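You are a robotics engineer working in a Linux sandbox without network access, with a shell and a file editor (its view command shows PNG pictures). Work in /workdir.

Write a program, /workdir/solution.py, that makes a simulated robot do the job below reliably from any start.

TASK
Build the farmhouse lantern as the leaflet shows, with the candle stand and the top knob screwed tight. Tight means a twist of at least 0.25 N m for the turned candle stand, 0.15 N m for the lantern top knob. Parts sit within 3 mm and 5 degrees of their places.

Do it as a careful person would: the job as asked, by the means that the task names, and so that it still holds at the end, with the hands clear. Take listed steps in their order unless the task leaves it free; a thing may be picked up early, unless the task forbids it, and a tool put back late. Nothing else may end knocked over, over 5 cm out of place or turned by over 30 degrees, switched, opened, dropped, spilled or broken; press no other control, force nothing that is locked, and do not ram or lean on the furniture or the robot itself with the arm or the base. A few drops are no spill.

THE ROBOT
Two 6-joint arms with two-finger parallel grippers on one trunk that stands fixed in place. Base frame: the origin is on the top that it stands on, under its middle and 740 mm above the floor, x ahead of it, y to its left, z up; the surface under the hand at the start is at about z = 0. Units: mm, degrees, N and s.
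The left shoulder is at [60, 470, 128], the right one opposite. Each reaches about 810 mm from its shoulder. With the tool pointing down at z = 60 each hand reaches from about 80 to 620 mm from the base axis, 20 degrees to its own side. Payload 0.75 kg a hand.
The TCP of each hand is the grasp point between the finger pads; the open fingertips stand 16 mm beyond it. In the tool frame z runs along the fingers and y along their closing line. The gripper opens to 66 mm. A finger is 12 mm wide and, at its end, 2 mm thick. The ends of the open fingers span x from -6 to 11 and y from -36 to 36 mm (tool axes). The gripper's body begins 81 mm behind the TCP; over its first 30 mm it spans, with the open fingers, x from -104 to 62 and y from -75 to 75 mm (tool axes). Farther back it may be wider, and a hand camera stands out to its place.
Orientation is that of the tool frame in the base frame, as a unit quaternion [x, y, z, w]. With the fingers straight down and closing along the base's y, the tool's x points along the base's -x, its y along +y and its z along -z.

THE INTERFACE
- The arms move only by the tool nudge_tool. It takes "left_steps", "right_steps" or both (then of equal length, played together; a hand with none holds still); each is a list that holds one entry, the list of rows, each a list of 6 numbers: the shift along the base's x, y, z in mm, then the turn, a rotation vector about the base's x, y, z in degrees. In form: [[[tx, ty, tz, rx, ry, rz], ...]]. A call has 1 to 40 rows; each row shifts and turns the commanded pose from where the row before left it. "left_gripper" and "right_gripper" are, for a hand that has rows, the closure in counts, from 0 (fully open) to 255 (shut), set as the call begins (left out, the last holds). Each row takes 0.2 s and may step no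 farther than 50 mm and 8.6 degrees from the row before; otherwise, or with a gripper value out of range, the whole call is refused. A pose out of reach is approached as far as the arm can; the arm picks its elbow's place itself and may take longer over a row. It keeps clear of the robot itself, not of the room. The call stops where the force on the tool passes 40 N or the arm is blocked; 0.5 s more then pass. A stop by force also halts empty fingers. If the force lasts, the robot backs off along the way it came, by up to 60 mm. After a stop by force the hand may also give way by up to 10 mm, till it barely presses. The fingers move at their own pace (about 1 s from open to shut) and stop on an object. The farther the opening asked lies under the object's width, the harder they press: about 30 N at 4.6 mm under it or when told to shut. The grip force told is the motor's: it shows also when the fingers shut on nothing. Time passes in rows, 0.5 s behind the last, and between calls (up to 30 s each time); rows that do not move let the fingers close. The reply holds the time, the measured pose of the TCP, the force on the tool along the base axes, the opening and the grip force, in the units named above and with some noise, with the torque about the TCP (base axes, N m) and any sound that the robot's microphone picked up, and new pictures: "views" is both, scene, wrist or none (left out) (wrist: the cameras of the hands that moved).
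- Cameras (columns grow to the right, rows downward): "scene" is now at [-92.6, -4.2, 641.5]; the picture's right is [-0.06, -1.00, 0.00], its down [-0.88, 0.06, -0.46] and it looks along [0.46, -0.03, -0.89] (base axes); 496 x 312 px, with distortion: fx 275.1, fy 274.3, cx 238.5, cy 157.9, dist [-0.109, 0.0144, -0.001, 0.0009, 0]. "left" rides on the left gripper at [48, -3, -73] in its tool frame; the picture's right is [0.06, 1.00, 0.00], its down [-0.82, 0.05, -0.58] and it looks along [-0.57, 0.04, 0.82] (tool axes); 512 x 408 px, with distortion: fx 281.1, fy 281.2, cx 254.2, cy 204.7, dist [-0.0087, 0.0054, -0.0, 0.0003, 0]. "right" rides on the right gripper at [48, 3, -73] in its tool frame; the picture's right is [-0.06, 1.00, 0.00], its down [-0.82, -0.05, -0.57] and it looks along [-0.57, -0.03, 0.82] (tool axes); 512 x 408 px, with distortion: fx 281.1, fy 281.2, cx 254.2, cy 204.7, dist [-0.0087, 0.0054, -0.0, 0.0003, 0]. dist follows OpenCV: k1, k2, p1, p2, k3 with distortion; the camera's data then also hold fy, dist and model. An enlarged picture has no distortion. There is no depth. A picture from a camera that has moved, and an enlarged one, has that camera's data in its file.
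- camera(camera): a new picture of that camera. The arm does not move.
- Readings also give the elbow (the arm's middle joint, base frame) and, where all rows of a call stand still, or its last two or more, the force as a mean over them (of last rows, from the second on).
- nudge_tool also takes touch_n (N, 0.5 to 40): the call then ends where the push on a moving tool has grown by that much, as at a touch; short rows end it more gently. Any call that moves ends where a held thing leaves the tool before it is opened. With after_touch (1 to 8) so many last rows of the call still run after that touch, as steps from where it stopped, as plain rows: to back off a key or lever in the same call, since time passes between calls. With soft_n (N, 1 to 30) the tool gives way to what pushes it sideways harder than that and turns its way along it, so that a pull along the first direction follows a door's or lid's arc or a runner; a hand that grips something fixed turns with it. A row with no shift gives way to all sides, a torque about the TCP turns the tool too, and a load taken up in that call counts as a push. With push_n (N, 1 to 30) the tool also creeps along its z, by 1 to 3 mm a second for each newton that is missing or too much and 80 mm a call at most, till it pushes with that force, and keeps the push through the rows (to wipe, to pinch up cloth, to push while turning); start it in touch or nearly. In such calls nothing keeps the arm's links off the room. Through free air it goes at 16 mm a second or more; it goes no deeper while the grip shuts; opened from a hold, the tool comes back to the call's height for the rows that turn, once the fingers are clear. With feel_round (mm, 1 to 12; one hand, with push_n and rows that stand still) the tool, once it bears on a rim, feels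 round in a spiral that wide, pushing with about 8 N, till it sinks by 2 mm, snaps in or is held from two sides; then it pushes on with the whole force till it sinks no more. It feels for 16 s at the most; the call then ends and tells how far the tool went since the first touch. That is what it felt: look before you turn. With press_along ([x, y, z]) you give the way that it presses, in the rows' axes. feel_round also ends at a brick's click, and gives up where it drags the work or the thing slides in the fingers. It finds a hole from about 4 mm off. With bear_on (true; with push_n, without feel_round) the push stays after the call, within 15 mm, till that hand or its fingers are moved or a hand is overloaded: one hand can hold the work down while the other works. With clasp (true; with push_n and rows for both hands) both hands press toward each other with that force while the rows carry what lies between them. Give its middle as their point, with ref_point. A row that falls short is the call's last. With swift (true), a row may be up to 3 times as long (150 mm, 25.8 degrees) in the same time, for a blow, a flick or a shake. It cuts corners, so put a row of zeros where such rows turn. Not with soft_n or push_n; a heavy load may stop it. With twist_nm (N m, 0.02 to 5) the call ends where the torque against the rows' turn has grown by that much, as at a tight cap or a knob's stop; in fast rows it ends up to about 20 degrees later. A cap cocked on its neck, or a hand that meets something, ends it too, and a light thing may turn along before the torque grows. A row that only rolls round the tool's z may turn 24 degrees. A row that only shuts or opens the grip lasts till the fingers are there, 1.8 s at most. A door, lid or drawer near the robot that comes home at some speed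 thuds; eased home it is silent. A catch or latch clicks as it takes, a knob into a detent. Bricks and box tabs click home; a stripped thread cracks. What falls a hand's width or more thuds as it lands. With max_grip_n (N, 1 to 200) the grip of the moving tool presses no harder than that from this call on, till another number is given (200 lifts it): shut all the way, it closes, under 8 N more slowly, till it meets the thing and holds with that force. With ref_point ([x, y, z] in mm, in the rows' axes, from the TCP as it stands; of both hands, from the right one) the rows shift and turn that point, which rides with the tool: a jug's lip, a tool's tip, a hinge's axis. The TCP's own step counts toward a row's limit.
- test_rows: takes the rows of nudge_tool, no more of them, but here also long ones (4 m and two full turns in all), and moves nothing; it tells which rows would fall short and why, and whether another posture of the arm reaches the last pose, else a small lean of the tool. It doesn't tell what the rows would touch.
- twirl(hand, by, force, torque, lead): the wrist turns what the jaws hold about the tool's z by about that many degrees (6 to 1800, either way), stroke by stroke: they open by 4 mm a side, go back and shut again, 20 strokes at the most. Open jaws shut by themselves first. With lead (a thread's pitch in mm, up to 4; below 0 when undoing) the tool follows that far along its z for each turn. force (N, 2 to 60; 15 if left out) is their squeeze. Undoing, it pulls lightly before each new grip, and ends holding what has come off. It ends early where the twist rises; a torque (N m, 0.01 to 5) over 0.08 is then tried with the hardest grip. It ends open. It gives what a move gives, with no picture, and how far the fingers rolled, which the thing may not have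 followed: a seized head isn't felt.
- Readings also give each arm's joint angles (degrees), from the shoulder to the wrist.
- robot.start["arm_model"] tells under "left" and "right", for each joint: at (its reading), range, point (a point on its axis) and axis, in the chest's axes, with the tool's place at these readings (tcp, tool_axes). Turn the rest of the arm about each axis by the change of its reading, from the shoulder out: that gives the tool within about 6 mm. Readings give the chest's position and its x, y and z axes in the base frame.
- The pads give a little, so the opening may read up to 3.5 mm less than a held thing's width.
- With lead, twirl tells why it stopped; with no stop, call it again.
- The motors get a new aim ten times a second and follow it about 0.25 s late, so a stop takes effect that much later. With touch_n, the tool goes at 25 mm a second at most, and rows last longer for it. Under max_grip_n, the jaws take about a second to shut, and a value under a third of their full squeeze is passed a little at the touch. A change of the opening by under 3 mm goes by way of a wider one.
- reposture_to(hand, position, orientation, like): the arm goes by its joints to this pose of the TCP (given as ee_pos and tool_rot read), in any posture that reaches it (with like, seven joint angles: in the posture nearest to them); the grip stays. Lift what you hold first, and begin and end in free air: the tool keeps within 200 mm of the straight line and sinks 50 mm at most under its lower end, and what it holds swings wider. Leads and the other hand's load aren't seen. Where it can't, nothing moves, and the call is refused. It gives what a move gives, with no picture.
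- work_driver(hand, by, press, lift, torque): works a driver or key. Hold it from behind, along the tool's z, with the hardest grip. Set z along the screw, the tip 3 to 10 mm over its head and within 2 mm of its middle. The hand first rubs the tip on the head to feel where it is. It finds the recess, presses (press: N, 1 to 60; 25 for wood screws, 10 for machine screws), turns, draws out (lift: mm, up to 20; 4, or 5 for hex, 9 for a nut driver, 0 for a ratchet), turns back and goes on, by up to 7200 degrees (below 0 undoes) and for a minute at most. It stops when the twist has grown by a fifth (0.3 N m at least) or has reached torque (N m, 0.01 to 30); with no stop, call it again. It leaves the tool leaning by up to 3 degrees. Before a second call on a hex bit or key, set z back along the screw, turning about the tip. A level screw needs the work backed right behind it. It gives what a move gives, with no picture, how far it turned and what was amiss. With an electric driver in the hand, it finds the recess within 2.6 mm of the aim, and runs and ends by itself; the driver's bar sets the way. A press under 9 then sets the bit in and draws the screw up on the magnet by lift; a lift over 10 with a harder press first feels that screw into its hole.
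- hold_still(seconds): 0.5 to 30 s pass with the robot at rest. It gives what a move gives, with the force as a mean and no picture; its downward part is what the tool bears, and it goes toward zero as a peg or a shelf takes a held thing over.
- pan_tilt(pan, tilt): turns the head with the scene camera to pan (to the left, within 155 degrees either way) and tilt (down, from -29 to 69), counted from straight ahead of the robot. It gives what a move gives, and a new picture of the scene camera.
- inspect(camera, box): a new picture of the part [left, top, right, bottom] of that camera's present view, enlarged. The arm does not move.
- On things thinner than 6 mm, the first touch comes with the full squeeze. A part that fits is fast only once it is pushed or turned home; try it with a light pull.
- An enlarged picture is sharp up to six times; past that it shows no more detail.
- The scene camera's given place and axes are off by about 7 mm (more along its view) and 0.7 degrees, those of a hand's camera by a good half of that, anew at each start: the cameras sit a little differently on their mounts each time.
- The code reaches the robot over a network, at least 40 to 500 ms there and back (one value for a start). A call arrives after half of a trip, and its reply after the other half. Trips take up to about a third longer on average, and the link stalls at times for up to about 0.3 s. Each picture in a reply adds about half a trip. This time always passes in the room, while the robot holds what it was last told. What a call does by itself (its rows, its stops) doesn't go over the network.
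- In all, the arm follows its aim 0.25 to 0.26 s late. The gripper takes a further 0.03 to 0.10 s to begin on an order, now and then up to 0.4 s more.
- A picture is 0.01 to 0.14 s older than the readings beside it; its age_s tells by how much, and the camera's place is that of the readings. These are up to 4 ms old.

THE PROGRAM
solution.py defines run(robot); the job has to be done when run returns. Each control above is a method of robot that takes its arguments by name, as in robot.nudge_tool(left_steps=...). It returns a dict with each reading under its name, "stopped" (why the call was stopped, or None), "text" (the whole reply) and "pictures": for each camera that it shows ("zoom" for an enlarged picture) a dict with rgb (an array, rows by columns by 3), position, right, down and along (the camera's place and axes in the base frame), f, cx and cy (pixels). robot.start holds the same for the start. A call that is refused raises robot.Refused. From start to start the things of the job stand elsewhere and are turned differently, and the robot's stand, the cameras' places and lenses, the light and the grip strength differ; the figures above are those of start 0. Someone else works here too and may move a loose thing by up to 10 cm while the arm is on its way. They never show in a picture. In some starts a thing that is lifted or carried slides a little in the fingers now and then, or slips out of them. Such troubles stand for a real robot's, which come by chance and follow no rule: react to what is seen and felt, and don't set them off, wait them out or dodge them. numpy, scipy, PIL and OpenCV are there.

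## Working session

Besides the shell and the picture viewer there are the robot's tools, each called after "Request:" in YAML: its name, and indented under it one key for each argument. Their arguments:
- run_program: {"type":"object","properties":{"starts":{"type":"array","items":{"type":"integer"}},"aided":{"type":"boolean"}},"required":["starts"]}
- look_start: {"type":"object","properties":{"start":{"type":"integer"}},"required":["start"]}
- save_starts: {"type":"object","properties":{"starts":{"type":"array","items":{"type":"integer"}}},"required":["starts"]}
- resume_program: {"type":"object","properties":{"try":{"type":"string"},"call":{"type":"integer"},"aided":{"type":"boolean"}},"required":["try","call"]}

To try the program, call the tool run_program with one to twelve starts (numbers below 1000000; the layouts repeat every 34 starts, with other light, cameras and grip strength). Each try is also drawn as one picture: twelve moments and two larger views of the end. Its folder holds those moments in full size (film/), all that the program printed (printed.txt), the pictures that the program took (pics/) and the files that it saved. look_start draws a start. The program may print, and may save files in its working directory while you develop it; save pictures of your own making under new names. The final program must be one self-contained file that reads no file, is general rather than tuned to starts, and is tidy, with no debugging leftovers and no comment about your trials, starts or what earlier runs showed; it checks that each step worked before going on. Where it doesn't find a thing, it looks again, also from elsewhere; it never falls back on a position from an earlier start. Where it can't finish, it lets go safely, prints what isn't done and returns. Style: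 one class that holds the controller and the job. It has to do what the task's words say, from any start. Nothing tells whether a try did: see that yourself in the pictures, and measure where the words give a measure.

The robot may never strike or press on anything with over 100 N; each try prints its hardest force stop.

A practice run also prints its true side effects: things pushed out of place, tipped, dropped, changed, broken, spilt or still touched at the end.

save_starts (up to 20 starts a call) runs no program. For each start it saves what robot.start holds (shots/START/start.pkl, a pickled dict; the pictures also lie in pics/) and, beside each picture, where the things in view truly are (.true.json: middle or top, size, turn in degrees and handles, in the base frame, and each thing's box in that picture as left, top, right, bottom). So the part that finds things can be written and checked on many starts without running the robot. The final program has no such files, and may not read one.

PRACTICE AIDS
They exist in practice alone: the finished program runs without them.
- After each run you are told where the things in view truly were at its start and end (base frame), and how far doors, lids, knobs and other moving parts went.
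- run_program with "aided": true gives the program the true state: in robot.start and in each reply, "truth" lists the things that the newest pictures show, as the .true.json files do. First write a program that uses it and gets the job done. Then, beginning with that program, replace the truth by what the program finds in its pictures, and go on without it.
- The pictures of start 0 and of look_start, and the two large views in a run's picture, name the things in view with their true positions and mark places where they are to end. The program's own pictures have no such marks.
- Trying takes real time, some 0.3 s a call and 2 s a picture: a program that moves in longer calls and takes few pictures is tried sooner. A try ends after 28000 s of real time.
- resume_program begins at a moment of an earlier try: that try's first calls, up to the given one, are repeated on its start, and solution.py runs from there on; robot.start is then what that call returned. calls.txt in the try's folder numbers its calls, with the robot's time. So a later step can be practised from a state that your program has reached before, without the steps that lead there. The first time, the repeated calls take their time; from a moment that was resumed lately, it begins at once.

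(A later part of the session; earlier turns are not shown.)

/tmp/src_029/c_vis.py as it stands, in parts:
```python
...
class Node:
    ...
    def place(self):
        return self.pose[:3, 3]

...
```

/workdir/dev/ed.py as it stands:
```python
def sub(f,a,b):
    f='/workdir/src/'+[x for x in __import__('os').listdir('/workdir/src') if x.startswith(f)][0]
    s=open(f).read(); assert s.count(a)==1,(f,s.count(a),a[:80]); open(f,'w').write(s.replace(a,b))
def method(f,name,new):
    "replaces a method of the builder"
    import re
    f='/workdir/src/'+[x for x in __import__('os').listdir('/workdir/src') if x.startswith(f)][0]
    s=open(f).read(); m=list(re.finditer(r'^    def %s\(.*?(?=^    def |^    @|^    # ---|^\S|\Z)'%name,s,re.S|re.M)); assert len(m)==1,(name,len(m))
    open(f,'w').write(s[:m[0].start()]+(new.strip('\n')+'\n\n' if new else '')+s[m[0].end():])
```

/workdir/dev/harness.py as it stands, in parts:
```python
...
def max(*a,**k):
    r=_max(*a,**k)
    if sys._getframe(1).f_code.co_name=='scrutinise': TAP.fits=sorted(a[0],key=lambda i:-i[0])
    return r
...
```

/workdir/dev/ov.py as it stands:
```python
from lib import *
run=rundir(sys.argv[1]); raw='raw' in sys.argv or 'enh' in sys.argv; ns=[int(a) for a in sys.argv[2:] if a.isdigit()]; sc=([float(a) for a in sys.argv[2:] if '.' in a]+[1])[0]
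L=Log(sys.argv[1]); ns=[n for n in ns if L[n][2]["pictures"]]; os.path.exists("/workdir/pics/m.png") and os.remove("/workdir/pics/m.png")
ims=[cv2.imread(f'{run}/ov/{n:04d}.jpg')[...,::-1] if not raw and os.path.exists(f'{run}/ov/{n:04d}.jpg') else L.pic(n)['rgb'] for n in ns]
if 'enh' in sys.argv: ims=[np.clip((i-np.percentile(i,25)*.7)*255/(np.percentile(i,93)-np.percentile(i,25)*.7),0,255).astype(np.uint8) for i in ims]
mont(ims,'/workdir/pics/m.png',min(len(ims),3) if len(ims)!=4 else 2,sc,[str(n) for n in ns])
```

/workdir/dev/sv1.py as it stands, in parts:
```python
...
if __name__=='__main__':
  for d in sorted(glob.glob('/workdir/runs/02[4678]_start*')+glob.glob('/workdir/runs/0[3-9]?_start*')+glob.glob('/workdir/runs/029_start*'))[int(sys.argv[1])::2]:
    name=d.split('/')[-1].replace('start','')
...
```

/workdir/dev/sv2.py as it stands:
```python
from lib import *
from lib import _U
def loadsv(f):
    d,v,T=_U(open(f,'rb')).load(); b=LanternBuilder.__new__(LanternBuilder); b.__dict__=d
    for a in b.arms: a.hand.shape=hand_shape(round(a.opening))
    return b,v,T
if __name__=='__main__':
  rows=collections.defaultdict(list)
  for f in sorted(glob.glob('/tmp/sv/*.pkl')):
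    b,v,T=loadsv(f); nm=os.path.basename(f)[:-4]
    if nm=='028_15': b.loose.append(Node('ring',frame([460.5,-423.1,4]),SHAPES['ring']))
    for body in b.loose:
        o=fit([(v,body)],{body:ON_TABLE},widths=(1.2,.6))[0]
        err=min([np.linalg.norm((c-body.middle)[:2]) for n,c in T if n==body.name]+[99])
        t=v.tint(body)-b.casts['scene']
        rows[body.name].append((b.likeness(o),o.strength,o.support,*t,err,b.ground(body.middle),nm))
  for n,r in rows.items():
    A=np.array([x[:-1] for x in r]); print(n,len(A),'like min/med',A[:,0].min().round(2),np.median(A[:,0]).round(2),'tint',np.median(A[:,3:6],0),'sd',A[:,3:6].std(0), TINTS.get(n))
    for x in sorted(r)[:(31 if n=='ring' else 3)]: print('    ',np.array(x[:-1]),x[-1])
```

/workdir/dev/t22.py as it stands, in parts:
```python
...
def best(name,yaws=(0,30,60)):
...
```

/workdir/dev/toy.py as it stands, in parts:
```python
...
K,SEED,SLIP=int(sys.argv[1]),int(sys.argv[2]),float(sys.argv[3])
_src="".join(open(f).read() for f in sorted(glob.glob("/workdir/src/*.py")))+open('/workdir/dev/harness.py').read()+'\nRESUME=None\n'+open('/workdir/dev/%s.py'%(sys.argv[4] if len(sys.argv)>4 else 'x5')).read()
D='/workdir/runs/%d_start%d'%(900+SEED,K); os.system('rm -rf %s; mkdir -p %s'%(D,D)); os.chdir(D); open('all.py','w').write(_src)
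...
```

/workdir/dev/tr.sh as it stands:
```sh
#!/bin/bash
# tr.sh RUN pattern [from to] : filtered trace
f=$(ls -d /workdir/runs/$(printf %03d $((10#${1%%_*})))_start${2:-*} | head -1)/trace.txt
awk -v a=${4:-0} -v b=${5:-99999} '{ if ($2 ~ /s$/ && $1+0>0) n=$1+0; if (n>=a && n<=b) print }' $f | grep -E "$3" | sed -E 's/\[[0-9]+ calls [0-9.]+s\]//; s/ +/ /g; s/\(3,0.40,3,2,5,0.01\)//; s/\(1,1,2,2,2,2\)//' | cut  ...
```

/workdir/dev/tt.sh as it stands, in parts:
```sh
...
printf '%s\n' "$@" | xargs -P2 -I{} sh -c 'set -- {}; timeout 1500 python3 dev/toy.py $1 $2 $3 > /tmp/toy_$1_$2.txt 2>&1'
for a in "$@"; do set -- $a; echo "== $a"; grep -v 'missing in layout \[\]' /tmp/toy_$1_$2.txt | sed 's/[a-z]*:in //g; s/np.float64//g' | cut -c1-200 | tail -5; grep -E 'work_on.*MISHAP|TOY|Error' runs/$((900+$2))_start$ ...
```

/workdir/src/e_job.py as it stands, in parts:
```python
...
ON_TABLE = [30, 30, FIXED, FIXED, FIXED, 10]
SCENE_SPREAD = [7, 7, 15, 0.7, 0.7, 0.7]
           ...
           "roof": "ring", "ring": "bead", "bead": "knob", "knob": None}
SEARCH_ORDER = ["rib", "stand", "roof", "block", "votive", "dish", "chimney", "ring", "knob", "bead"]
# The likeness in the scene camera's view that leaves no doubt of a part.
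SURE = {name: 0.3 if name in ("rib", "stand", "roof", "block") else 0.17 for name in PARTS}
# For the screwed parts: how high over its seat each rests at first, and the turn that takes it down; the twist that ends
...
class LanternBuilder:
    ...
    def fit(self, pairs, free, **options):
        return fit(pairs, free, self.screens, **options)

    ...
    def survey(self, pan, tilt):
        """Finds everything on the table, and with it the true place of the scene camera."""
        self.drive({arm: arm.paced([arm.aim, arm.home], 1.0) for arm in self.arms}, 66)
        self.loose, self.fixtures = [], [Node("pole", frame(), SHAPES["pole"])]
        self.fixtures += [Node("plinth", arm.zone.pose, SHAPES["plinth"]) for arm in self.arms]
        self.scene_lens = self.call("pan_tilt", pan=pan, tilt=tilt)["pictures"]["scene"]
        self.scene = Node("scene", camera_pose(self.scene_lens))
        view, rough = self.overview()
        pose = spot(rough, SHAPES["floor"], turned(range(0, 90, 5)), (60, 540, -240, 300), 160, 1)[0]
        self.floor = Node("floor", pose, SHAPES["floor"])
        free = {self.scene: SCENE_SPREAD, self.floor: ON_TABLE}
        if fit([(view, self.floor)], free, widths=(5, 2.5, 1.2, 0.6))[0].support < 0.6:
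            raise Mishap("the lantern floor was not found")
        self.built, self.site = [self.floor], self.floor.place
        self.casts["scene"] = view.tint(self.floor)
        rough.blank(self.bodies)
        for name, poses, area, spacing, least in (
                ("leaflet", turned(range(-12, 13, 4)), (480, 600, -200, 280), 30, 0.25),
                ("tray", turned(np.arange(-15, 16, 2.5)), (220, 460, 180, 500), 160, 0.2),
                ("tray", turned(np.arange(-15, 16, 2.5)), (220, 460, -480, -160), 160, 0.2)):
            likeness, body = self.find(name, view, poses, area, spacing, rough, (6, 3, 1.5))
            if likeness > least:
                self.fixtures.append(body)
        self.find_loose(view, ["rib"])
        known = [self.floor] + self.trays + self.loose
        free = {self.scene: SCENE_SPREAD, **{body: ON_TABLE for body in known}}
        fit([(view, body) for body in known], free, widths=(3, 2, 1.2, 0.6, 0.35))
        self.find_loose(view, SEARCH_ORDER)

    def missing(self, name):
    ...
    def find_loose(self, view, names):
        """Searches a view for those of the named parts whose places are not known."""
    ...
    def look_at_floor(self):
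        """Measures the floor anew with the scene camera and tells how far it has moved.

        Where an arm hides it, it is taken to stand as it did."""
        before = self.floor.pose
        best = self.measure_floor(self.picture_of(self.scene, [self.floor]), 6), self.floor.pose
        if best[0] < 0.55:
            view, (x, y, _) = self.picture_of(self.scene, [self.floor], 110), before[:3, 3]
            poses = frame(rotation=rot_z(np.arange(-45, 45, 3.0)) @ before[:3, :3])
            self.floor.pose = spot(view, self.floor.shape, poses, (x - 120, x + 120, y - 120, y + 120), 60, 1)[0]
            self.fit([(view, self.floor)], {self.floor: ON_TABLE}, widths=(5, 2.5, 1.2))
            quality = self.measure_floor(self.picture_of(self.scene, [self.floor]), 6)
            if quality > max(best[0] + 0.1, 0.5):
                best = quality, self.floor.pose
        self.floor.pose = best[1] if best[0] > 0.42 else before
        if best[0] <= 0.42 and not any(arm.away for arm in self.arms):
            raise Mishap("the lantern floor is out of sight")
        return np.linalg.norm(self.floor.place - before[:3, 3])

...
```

```bash
cd /workdir && W=220 dev/tr.sh 29 23 '.' 336 354 | head -30; python3 dev/ov.py 029_23 338 349 351 494 raw 1.3; W=220 dev/tr.sh 29 19 'search|survey' 0 70 | cut -c1-200
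```

```text
 337 746s observe left rib (0.20,0.20,2,1,1,1) -> agree 0.82 clar 0.30 bias [-0.5 -1.2 1.1 0.7 -1.2 0.1] body [-0. 0.4 -0.8 -0.4 -0.5 0.1]
 l:flo 0.68/85 l:flo 0.71/85 s:flo 0.60/340 l:dis 0.30/136 l:dis 0.27/136 s:dis 0.74/162 l:sta 0.41/61 l:sta 0.44/61 s:sta 0.71/195 s:vot 0.85/89 s:chi 0.32/205 l:rib 0.82/195 l:rib 0.82/195 s:rib 0.82/227
 rel [-45.6 9.6 105.6] true [-43. 10. 106.] tilt 0.6/1 yaw 167.0
 337 746s shows left rib -> True 
 337 746s seated rib rib 2.30 -> True [ 0.3 -0.1 -0.7] lean 0.6
 337 746s put left rib -> 
 337 746s work_on rib -> 
 337 746s ==== CHECKPOINT rib real 1165s cpu 161s
 338 746s look_at_floor -> 0.63 [349.9 43.3] 77.0 s:flo 0.63/337 s:sta 0.42/189
 338 746s best_turn rib -> (5.99,75) 
 338 746s best_stroke stand 75 -> (right,[-4.9 -5.9 53.4],50) 
 339 768s travel left [ 20.3 -36.4 102.5 -3.6 104.5 19.1] -> [ 19.8 -36. 100.9 -3.4 105.2 19.5]
 341 778s travel right [ 41.9 46.6 54.5 50.1 79.8 -93.9] 66 -> [ 41.8 47.5 54.6 50.2 80.3 -93.8]
 342 778s sight_part right stand 5 -> . moved [-0.8 -0.4 1.4 -0.1 0.1 0. ] r:sta 0.97/250 like 0.29
 344 782s settle right [354.8 36.4 87.3] 1.50 -> [ 0.8 0.8 -0.3 0.2 -0.3 -0. ]
 345 785s grip right 0 -> (57.0, 26.8)
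 346 790s swing right [35.5 0. 40. ] 57 1.00 -> (None,57.00) [ 59.1 25.5 95.8 31.5 13.6 -39.2] [330.9 44.6 85.1] F [ 2.3 -1.2 1.5] T [-12. 19. 31.]
 347 792s grip right 66 -> (66.3, 0.0)
 351 794s look_at_floor -> 0.00 [334.6 50.2] 20.2 s:flo 0.39/308 s:sta 0.46/246
 351 794s turn_floor 75 -> [342.0, 55.0, 60.0] y-156.0 t0 floor [342.0, 55.0, 22.0] y-145.0 t0
 351 794s work_on rib -> 
 354 794s look_at_floor -> 3.16 [334.5 53.3] 21.7 s:flo 0.37/308 s:sta 0.47/246
 354 794s best_turn rib -> (3.54,0) 
 354 794s best_carry rib (rib,rib,rib) -> (3.54,left,[-3.9 -8.2 56.6],rib) 
 14 6s search . rib -> (0.44,rib) [305. 401.6 12. ] lean 90 | [317.0, 498.0, 13.0] y-102.0 t90 [315.0, 451.0, 13.0] y-102.0 t90 [297.0, 407.0, 13.0] y-102.0 t90 [294.0, 359.0, 13.0] y-102.0 t90
 14 6s search . rib -> (0.43,rib) [302. 353.8 12. ] lean 90 | [317.0, 498.0, 13.0] y-102.0 t90 [315.0, 451.0, 13.0] y-102.0 t90 [297.0, 407.0, 13.0] y-102.0 t90 [294.0, 359.0, 13.0] y-102.0 t90
 14 6s search . rib -> (0.43,rib) [323.6 445.7 12. ] lean 90 | [317.0, 498.0, 13.0] y-102.0 t90 [315.0, 451.0, 13.0] y-102.0 t90 [297.0, 407.0, 13.0] y-102.0 t90 [294.0, 359.0, 13.0] y-102.0 t90
 14 6s search . rib -> (0.40,rib) [326.5 493.5 12. ] lean 90 | [317.0, 498.0, 13.0] y-102.0 t90 [315.0, 451.0, 13.0] y-102.0 t90 [297.0, 407.0, 13.0] y-102.0 t90 [294.0, 359.0, 13.0] y-102.0 t90
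 14 6s search . stand -> (0.39,stand) [ 376.7 -255. 31. ] lean 0 | [380.0, -252.0, 31.0] y90.0 t0
 14 6s search . roof -> (0.43,roof) [ 73.4 -256.3 9. ] lean 0 | [78.0, -257.0, 9.0] y109.0 t0
 14 6s search . block -> (0.46,block) [ 233.5 -162.3 13.5] lean 0 | [236.0, -161.0, 38.0] y-75.0 t0
 14 6s search . votive -> (0.39,votive) [501. -77.4 28.5] lean 0 | [502.0, -73.0, 29.0] y-7.0 t0
 14 6s search . dish -> (0.26,dish) [ 341.9 -149.8 12. ] lean 0 | [344.0, -147.0, 12.0] y15.0 t0
 14 6s search . chimney -> (0.33,chimney) [263.3 -2. 31. ] lean 0 | [264.0, -1.0, 31.0] y-57.0 t0
 14 6s search . ring -> (0.26,ring) [ 229.4 -340.1 10.6] lean 0 | [236.0, -339.0, 11.0] y124.0 t0
 14 6s search . knob -> (0.07,knob) [ 108.2 -154.4 24.3] lean 0 | [192.0, 566.0, 24.0] y-132.0 t0
 14 6s search . bead -> (0.23,bead) [ 596.2 -215.7 10. ] lean 0 | [600.0, -210.0, 10.0] y40.0 t0
 14 6s survey 0 58 -> rib[305. 404. 12.]/90 rib[302. 356. 12.]/90 rib[323. 448. 12.]/90 rib[327. 496. 12.]/90 stan[ 377. -255. 31.]/0 roof[ 73. -256. 9.]/0 bloc[ 233. -162. 14.]/0 voti[501. -77. 29.]/
 59 190s search . knob -> (0.02,knob) [ 742.5 -470.7 20.3] lean 0 | [192.0, 566.0, 24.0] y-132.0 t0
 61 195s search . knob -> (0.06,knob) [385.1 484.4 24.3] lean 0 | [192.0, 566.0, 24.0] y-132.0 t0
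 63 200s search . knob -> (0.17,knob) [149.7 343.9 24.3] lean 0 | [192.0, 566.0, 24.0] y-132.0 t0
 70 221s search . knob -> (0.04,knob) [251.5 333.6 24.3] lean 0 | [192.0, 566.0, 24.0] y-132.0 t0
```

View /workdir/pics/m.png

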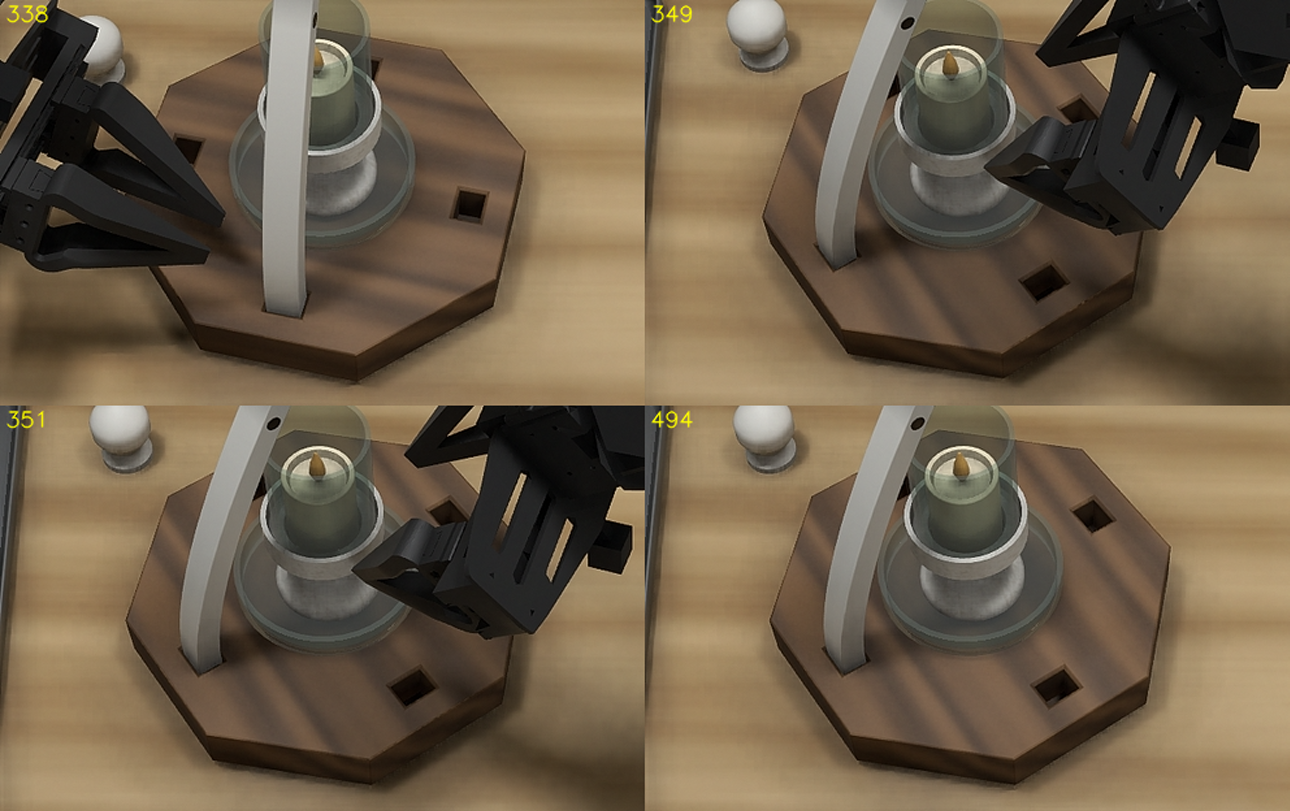

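```bash
cd /workdir && python3 dev/ov.py 029_23 338 349 350 351 492 494 1.3; grep -E 'look_at_floor' runs/029_start23/trace.txt | head -12 | sed -E 's/ +/ /g' | cut -c1-120; for s in 17 18 19 20 21 22 49; do grep -E 'look_at_floor' runs/029_start$s/trace.txt | sed -E 's/.*(s:flo.*)/\1/' | sed -n '1p;8p;14p;20p;26p' | tr '\n' '|'; echo; done
```

```text
 39 103s look_at_floor -> 0.22 [1 calls 0.1s] [351.3 31.8] 84.9 s:flo 0.65/457
 57 173s look_at_floor -> 0.01 [1 calls 0.1s] [351.3 31.8] 84.9 s:flo 0.66/457
 58 173s look_at_floor -> 0.00 [1 calls 0.1s] [351.3 31.8] 84.9 s:flo 0.66/457
 73 203s look_at_floor -> 0.23 [1 calls 0.1s] [351.2 31.6] 84.8 s:flo 0.64/351
 100 241s look_at_floor -> 0.87 [1 calls 0.2s] [351.4 32.4] 84.6 s:flo 0.67/349
 115 276s look_at_floor -> 0.33 [1 calls 0.2s] [351.7 32.6] 84.9 s:flo 0.61/376
 153 352s look_at_floor -> 1.19 [1 calls 0.2s] [352. 33.8] 84.4 s:flo 0.66/327 s:sta 0.79/244
 164 387s look_at_floor -> 0.67 [1 calls 0.2s] [351.6 34.3] 84.0 s:flo 0.68/330 s:sta 0.81/248
 174 421s look_at_floor -> 1.00 [1 calls 0.1s] [351.6 35.3] 82.6 s:flo 0.62/359 s:sta 0.82/271
 185 456s look_at_floor -> 2.59 [1 calls 0.2s] [350.2 37.5] 81.2 s:flo 0.63/359 s:sta 0.81/281
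 198 494s look_at_floor -> 5.38 [3 calls 2.8s] [350.3 42.9] 77.7 s:flo 0.37/347 s:sta 0.80/263
 210 522s look_at_floor -> 1.01 [3 calls 3.2s] [350.8 43.8] 77.3 s:flo 0.28/351 s:sta 0.77/217
s:flo 0.76/486|s:flo 0.64/318 s:sta 0.86/252|s:flo 0.53/406 s:sta 0.44/326|s:flo 0.69/399 s:sta 0.37/275|s:flo 0.75/159 s:sta 0.34/275|
s:flo 0.85/484|s:flo 0.88/344|s:flo 0.90/335 s:sta 0.83/247|s:flo 0.84/363 s:sta 0.73/276|s:flo 0.85/300 s:sta 0.73/267|
s:flo 0.62/485|s:flo 0.81/375 s:sta 0.68/338|s:flo 0.53/389 s:sta 0.62/355|s:flo 0.40/369 s:sta 0.77/276|s:flo 0.58/389 s:sta 0.45/214|
s:flo 0.83/483|s:flo 0.77/372 s:sta 0.83/344|s:flo 0.65/387 s:sta 0.76/265|s:flo 0.67/361 s:sta 0.65/217|s:flo 0.84/58 s:sta 0.86/209|
s:flo 0.87/455|s:flo 0.87/325 s:sta 0.77/242|s:flo 0.81/355 s:sta 0.75/273|s:flo 0.71/314 s:sta 0.74/189|s:flo 0.93/59 s:sta 0.81/203|
s:flo 0.48/487|s:flo 0.40/296|s:flo 0.22/292 s:sta 0.76/273|s:flo 0.27/335 s:sta 0.75/204|s:flo 0.60/77 s:sta 0.76/274|
s:flo 0.94/453|s:flo 0.91/305 s:sta 0.75/145|s:flo 0.89/341 s:sta 0.77/227|s:flo 0.90/368 s:sta 0.79/264|s:flo 0.87/304 s:sta 0.79/222|
```

View /workdir/pics/m.png

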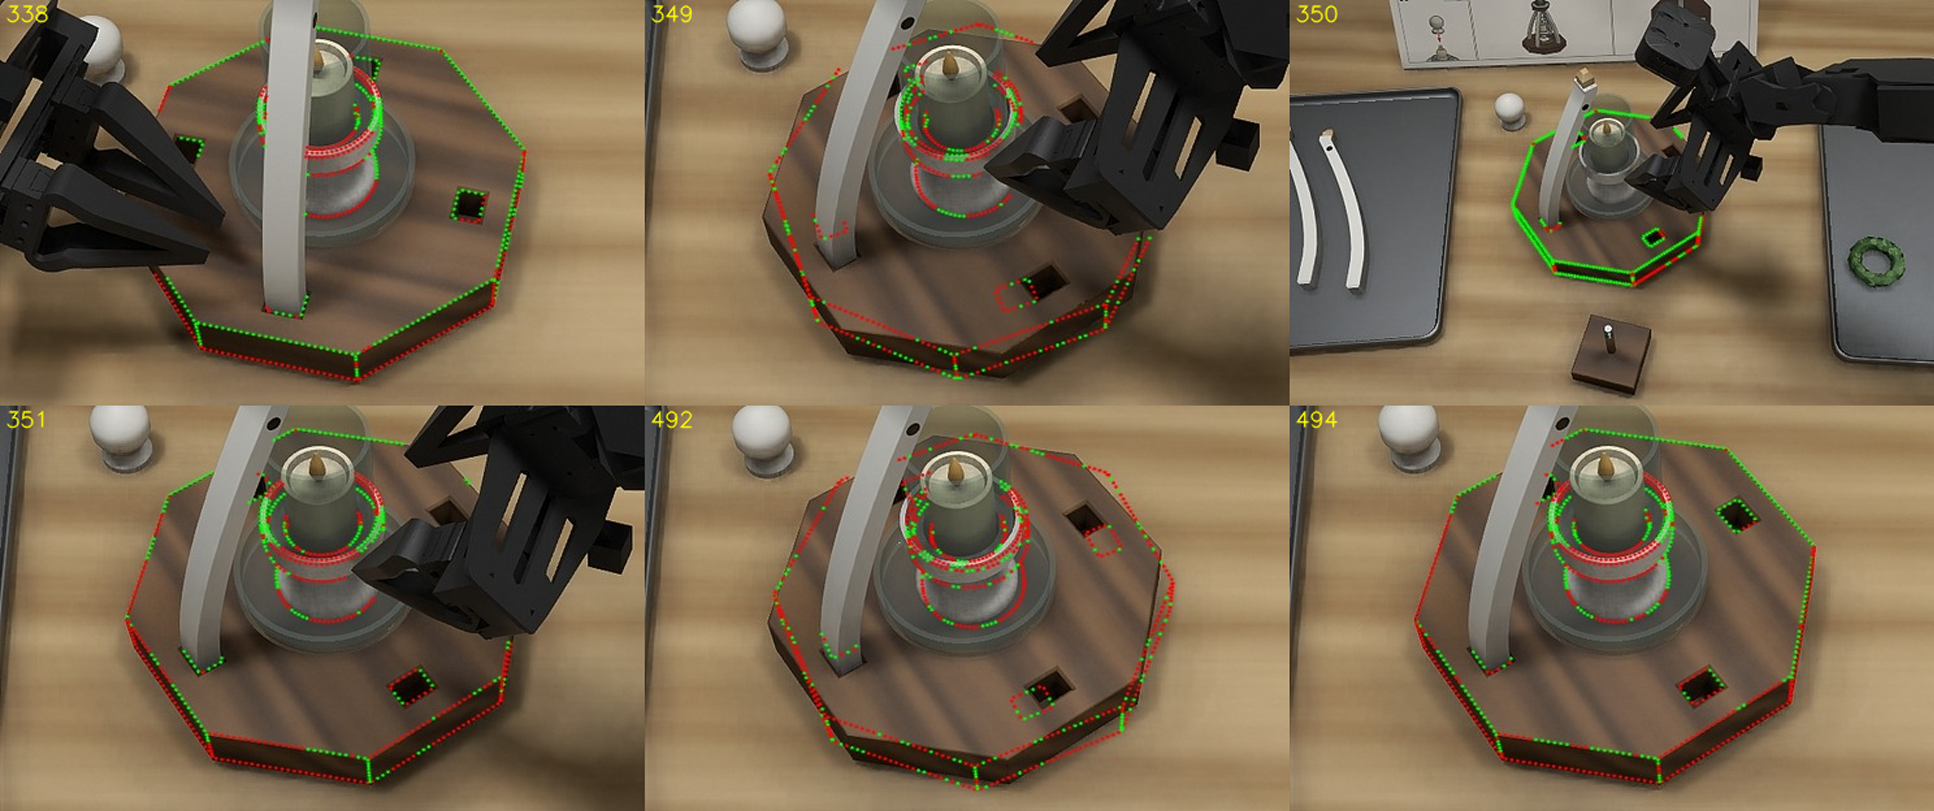

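```bash
cd /workdir && sed -i "s#glob.glob('/workdir/runs/0\[3-9\]?_start\*')+##" dev/sv1.py && (python3 dev/sv1.py 0 > /tmp/sv1_0.txt 2>&1 &) ; python3 dev/sv1.py 1 > /tmp/sv1_1.txt 2>&1; sleep 8; cat /tmp/sv1_?.txt | tr '\n' ' '; cat > dev/sv7.py <<'E'
from sv2 import *
def score(b,v,T):
    B=[x for x in b.loose if x.name in('stand','roof','votive','dish','chimney','knob','bead','ring') and x not in b.hunches]+[b.floor]
    for x in B: fit([(v,x)],{x:ON_TABLE},reach=12,widths=(2.5,1.2,.6,.35))
    P=np.array([x.place[:2] for x in B]); Q=np.array([next((c[:2] for n,c in T if n==x.name),[np.nan]*2) for x in B]); ok=np.linalg.norm(P-Q,axis=1)<40; P,Q=P[ok],Q[ok]
    if len(P)<4: return np.nan,np.nan,np.nan
    p=(P-P.mean(0))@[1,1j]; q=(Q-Q.mean(0))@[1,1j]; a=(p*q.conj()).sum()/(abs(q)**2).sum()
    return 100*(abs(a)-1),np.abs(p-a/abs(a)*q).std(),fit([(v,b.floor)],{b.floor:ON_TABLE},widths=(.6,.35))[0].support
if __name__=='__main__':
  R=[]
  for f in sorted(glob.glob('/tmp/sv/*.pkl')):
    row=[]
    for var in range(4):
        b,v,T=loadsv(f); ribs=[x for x in b.loose if x.name=='rib']; others=[x for x in b.loose if x.name in('stand','roof','block')]
        known={1:[b.floor]+ribs,2:[b.floor]+ribs+others,3:[b.floor]+b.trays}.get(var)
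        if known: fit([(v,x) for x in known],{b.scene:SCENE_SPREAD,**{x:ON_TABLE for x in known}},widths=(3,2,1.2,.6,.35))
        row+=score(b,v,T)
        if var==0: ts=[fit([(v,x)],{x:ON_TABLE},widths=(.6,.35))[0].support for x in b.trays]
    R.append(row); print(os.path.basename(f)[:-4].ljust(7),np.array(row),np.array(ts))
  print(np.nanmean(R,0),'\n',np.nanstd(R,0))
E
cd dev; python3 sv7.py
```

```text
029_18 [] 029_20 [] 029_22 [] 029_41 [] 029_44 [] 029_17 [] 029_19 ['knob'] 029_21 [] 029_23 [] 029_42 [] 029_49 [] 024_1   [ 0.43  0.6   0.84 -0.13  0.38  0.87 -0.1   0.31  0.86  0.31  0.27  0.85] [1.   0.95]
024_2   [ 0.3   0.62  0.63 -0.32  0.97  0.87 -0.28  0.92  0.87  0.31  0.65  0.74] [0.85 0.83]
024_4   [0.88 1.81 0.57 0.09 0.38 0.85 0.11 0.29 0.85 0.76 1.56 0.63] [0.76 0.99]
024_5   [-0.25  0.54  0.85 -0.06  0.29  0.87 -0.07  0.28  0.87 -0.31  0.66  0.86] [0.92 0.83]
026_1   [1.11 0.95 0.75 0.02 0.44 0.85 0.04 0.44 0.85 1.22 1.1  0.74] [0.87 0.84]
026_10  [ 0.2   0.14  0.84 -0.21  0.46  0.91  0.06  0.93  0.91  0.15  0.18  0.86] [0.95 0.96]
026_2   [ 0.28  0.6   0.66 -0.32  0.99  0.88 -0.27  0.92  0.88  0.31  0.65  0.76] [0.81 0.83]
026_3   [0.68 0.7  0.75 0.51 0.74 0.85 0.25 0.43 0.86 0.83 0.87 0.7 ] [0.87 0.6 ]
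026_4   [-0.08  0.43  0.87  0.04  0.45  0.86  0.08  0.32  0.86  0.19  0.67  0.85] [0.55 0.91]
026_6   [ 0.56  0.87  0.76 -0.15  0.74  0.91 -0.13  0.84  0.91  0.78  0.82  0.81] [0.62 0.73]
026_7   [0.47 0.61 0.84 0.08 0.3  0.9  0.13 0.32 0.9  0.39 0.75 0.85] [0.89 0.87]
026_8   [0.64 1.59 0.86 0.2  0.41 0.89 0.13 0.28 0.89 0.55 1.26 0.89] [0.77 0.84]
026_9   [0.45 1.01 0.86 0.12 0.85 0.88 0.13 0.24 0.88 0.66 1.84 0.76] [0.73 1.  ]
027_0   [0.05 0.51 0.77 0.04 0.93 0.83 0.12 0.83 0.83 0.19 0.68 0.73] [0.96 0.53]
027_11  [ 0.63  0.86  0.76 -0.28  0.52  0.9  -0.14  0.31  0.9   1.14  1.52  0.66] [0.86 0.87]
027_12  [ 0.34  0.42  0.87 -0.    0.43  0.88  0.01  0.42  0.88  0.4   0.43  0.86] [0.8  0.95]
027_3   [0.67 0.7  0.75 0.5  0.74 0.85 0.26 0.44 0.85 0.81 0.85 0.7 ] [0.86 0.6 ]
027_4   [0.86 1.76 0.59 0.08 0.35 0.84 0.08 0.26 0.84 0.73 1.53 0.64] [0.81 0.98]
027_5   [ 0.22  0.38  0.81 -0.01  0.17  0.87  0.02  0.11  0.86  0.37  0.73  0.69] [0.91 0.96]
027_6   [ 0.31  0.53  0.87 -0.12  0.38  0.92 -0.07  0.43  0.92  0.34  0.52  0.87] [0.75 0.89]
027_9   [0.33 0.4  0.86 0.08 0.29 0.87 0.13 0.23 0.87 0.61 1.64 0.79] [0.77 1.  ]
028_10  [ 0.2   0.15  0.83 -0.21  0.45  0.91 -0.12  0.31  0.91  0.14  0.16  0.86] [0.95 0.97]
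028_13  [ 0.35  0.55  0.87 -0.05  0.25  0.85  0.01  0.38  0.86  0.56  1.05  0.77] [1.   0.83]
028_14  [0.83 1.24 0.64 0.06 0.36 0.83 0.02 0.26 0.84 0.69 1.15 0.77] [0.86 0.8 ]
028_15  [ 0.7   0.76  0.77  0.04  1.27  0.91 -0.06  0.27  0.91  0.82  0.9   0.71] [0.89 0.57]
028_16  [ 0.2   0.64  0.68 -0.15  0.46  0.87 -0.05  0.48  0.87  0.23  0.61  0.68] [0.98 0.59]
028_36  [ 0.14  0.51  0.74 -0.29  0.78  0.86 -0.21  0.74  0.86  0.59  1.11  0.58] [0.84 0.95]
028_38  [ 0.18  0.58  0.84  0.    0.32  0.86 -0.    0.32  0.85  0.19  0.58  0.84] [1.   0.99]
028_45  [ 0.62  0.84  0.79 -0.23  0.46  0.89 -0.15  0.33  0.88  0.58  0.83  0.82] [0.81 0.93]
028_7   [0.44 0.55 0.88 0.08 0.32 0.92 0.14 0.37 0.92 0.36 0.87 0.84] [0.89 0.49]
028_8   [0.61 1.68 0.86 0.2  0.39 0.88 0.09 0.22 0.89 0.53 1.36 0.88] [0.93 0.9 ]
029_17  [ 0.39  0.62  0.83 -0.01  0.15  0.87  0.05  0.15  0.89  0.42  0.7   0.87] [0.99 0.78]
029_18  [ 0.01  0.47  0.85 -0.51  0.68  0.89 -0.34  0.54  0.88  0.    0.46  0.86] [0.89 0.94]
029_19  [ 0.24  0.37  0.73  0.22  0.38  0.73  0.23  0.25  0.74 -0.07  0.53  0.79] [0.83 0.86]
029_20  [-0.18  0.34  0.82  0.18  0.4   0.81  0.13  0.38  0.83 -0.25  0.42  0.83] [0.93 0.92]
029_21  [ 0.09  0.24  0.84 -0.03  0.71  0.85  0.02  0.21  0.85  0.38  0.65  0.83] [0.99 0.8 ]
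029_22  [1.1  1.17 0.59 0.18 0.74 0.85 0.46 0.94 0.87 1.02 1.19 0.68] [0.98 0.78]
029_23  [0.44 0.67 0.78 0.06 0.2  0.88 0.02 0.17 0.89 0.32 0.45 0.84] [0.7  0.95]
029_41  [ 0.13  0.93  0.89 -0.02  0.32  0.9   0.05  0.35  0.9   0.32  1.    0.87] [0.96 0.76]
029_42  [0.39 0.67 0.87 0.11 0.29 0.88 0.06 0.29 0.88 0.32 0.52 0.87] [1.   0.89]
029_44  [ 0.81  1.18  0.63 -0.09  0.56  0.91 -0.04  0.55  0.9   0.72  1.15  0.67] [0.91 0.93]
029_49  [-0.06  1.06  0.89  0.05  1.14  0.88 -0.04  0.48  0.89  0.34  1.03  0.88] [0.99 0.73]
[ 0.4   0.74  0.79 -0.01  0.52  0.87  0.02  0.42  0.87  0.45  0.85  0.79] 
 [0.32 0.41 0.09 0.2  0.27 0.03 0.15 0.23 0.03 0.33 0.4  0.08]
```

```bash
cd /workdir && python3 - <<'E'
import sys; sys.path.insert(0,'/workdir/dev')
from ed import *
sub('e','''        self.find_loose(view, ["rib"])
        known = [self.floor] + self.trays + self.loose
        free = {self.scene: SCENE_SPREAD, **{body: ON_TABLE for body in known}}
        fit([(view, body) for body in known], free, widths=(3, 2, 1.2, 0.6, 0.35))
        self.find_loose(view, SEARCH_ORDER)
''','''        for names in (["rib"], SEARCH_ORDER):
            self.find_loose(view, names)
            known = [self.floor] + [body for body in self.loose if body.name in PLAIN and body not in self.hunches]
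            free = {self.scene: SCENE_SPREAD, **dict.fromkeys(known, ON_TABLE)}
            fit([(view, body) for body in known], free, widths=(3, 2, 1.2, 0.6, 0.35))
            for tray in self.trays:
                fit([(view, tray)], {tray: ON_TABLE}, widths=(3, 1.5))
''')
sub('e','''SEARCH_ORDER = ["rib", "stand", "roof", "block", "votive", "dish", "chimney", "ring", "knob", "bead"]
''','''PLAIN = ["rib", "stand", "roof", "block"]  # the parts that show best
SEARCH_ORDER = PLAIN + ["votive", "dish", "chimney", "ring", "knob", "bead"]
''')
sub('e','''0.3 if name in ("rib", "stand", "roof", "block") else''','''0.3 if name in PLAIN else''')
sub('e','if quality > max(best[0] + 0.1, 0.5):','if quality > best[0] + 0.1:')
E
W=250 dev/tr.sh 29 17 'search|resurvey|scout|sight_part|settle|best_carry|pick|MISHAP' 455 575 | cut -c1-250 | head -40; python3 dev/ov.py 029_17 485 487 489 569 571 573 1.3
```

```text
 457 1124s sight_part left rib 20 -> . moved [ 2.9 -3.6 -1. -0.7 -0.4 -0.6] l:rib 0.84/230 like 0.56
 459 1129s settle left [284.7 443.7 41.8] 2.50 -> [-0.7 0.8 2. 0.2 -0.3 0.1]
 460 1129s sight_part left rib 4 (.) -> . moved [ 1.9 1.1 2.6 0.6 -0.5 0.5] l:rib 0.87/163 like 0.56
 463 1135s settle left [279.2 441.4 21.1] 1.50 -> [-1. 0.8 -0.6 -0.1 0.3 0.1]
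 464 1138s pick left rib [-3.9 -8.2 56.6] -> 
 465 1140s put left rib MISHAP the rib slipped out of the fingers 
 465 1140s work_on rib MISHAP the rib slipped out of the fingers 
 470 1144s search_seats rib -> 
 482 1144s search . rib -> (0.17,rib) [296.8 488.1 12. ] lean 90 | [299.0, 515.0, 13.0] y-79.0 t90 [298.0, 487.0, 15.0] y-113.0 t73 [351.0, 42.0, 106.0] y-124.0 t1 [400.0, 117.0, 106.0] y56.0 t1
 482 1144s resurvey -> rib[302. 517. 12.]/90 roof[ 192. -301. 13.]/0 bloc[ 278. -150. 14.]/0 ring[ 197. -390. 7.]/0 knob[158. 170. 20.]/0 bead[169. 95. 10.]/0 rib[297. 488. 12.]/90 MISSING []
 491 1199s search . rib -> (0.25,rib) [269.6 476.1 12. ] lean 90 | [299.0, 515.0, 13.0] y-79.0 t90 [298.0, 487.0, 15.0] y-113.0 t73 [351.0, 42.0, 106.0] y-124.0 t1 [400.0, 117.0, 106.0] y56.0 t1
 499 1248s search . rib -> (0.03,rib) [331.9 177.6 8. ] lean 90 | [299.0, 515.0, 13.0] y-79.0 t90 [298.0, 487.0, 15.0] y-113.0 t73 [351.0, 42.0, 106.0] y-124.0 t1 [400.0, 117.0, 106.0] y56.0 t1
 501 1253s search . rib -> (0.14,rib) [370.3 323.7 12. ] lean 90 | [299.0, 515.0, 13.0] y-79.0 t90 [298.0, 487.0, 15.0] y-113.0 t73 [351.0, 42.0, 106.0] y-124.0 t1 [400.0, 117.0, 106.0] y56.0 t1
 510 1312s search . rib -> (0.10,rib) [286.2 318.8 12. ] lean 90 | [299.0, 515.0, 13.0] y-79.0 t90 [298.0, 487.0, 15.0] y-113.0 t73 [351.0, 42.0, 106.0] y-124.0 t1 [400.0, 117.0, 106.0] y56.0 t1
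 520 1359s search . rib -> (0.00,None) 
 522 1363s search . rib -> (0.00,None) 
 524 1368s search . rib -> (0.11,rib) [319.8 310.4 12. ] lean 90 | [299.0, 515.0, 13.0] y-79.0 t90 [298.0, 487.0, 15.0] y-113.0 t73 [351.0, 42.0, 106.0] y-124.0 t1 [400.0, 117.0, 106.0] y56.0 t1
 531 1395s scout -> rib[302. 517. 12.]/90 roof[ 192. -301. 13.]/0 bloc[ 278. -150. 14.]/0 ring[ 197. -390. 7.]/0 knob[158. 170. 20.]/0 bead[169. 95. 10.]/0 MISSING ['rib']
 532 1395s best_carry rib (rib,rib) -> (6.02,left,[-3.9 -8.2 56.6],rib) 
 535 1421s sight_part left rib 20 -> . moved [ 1.1 0. -1.4 0.1 0. 1.1] l:rib 0.77/225 like 0.53
 539 1430s settle left [268. 491.6 41.4] 2.50 -> [ 0.6 1. 2.1 0.1 -0.5 0.3]
 540 1430s sight_part left rib 4 (.) -> . moved [ 0.8 3.1 2.5 0.3 -1.1 -1. ] l:rib 0.90/138 like 0.54
 541 1432s settle left [260.6 492.4 20.4] 1.50 MISHAP the left hand met something 
 541 1432s pick left rib [-3.9 -8.2 56.6] MISHAP the left hand met something 
 541 1432s work_on rib MISHAP the left hand met something 
 548 1439s search_seats rib -> 
 560 1439s search . rib -> (0.35,rib) [297.9 523.7 12. ] lean 90 | [298.0, 517.0, 13.0] y-80.0 t90 [297.0, 487.0, 13.0] y-151.0 t73 [351.0, 42.0, 106.0] y-124.0 t1 [400.0, 117.0, 106.0] y56.0 t1
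 560 1439s search . rib -> (0.09,rib) [297.9 501.1 12. ] lean 90 | [298.0, 517.0, 13.0] y-80.0 t90 [297.0, 487.0, 13.0] y-151.0 t73 [351.0, 42.0, 106.0] y-124.0 t1 [400.0, 117.0, 106.0] y56.0 t1
 560 1439s resurvey -> roof[ 192. -301. 13.]/0 bloc[ 278. -150. 14.]/0 ring[ 197. -390. 7.]/0 knob[158. 170. 20.]/0 bead[169. 95. 10.]/0 rib[298. 524. 12.]/90 rib[298. 501. 12.]/90 MISSING []
 575 1521s search . rib -> (0.09,rib) [253.6 478.5 12. ] lean 90 | [298.0, 517.0, 13.0] y-80.0 t90 [297.0, 487.0, 13.0] y-151.0 t73 [351.0, 42.0, 106.0] y-124.0 t1 [400.0, 117.0, 106.0] y56.0 t1
```

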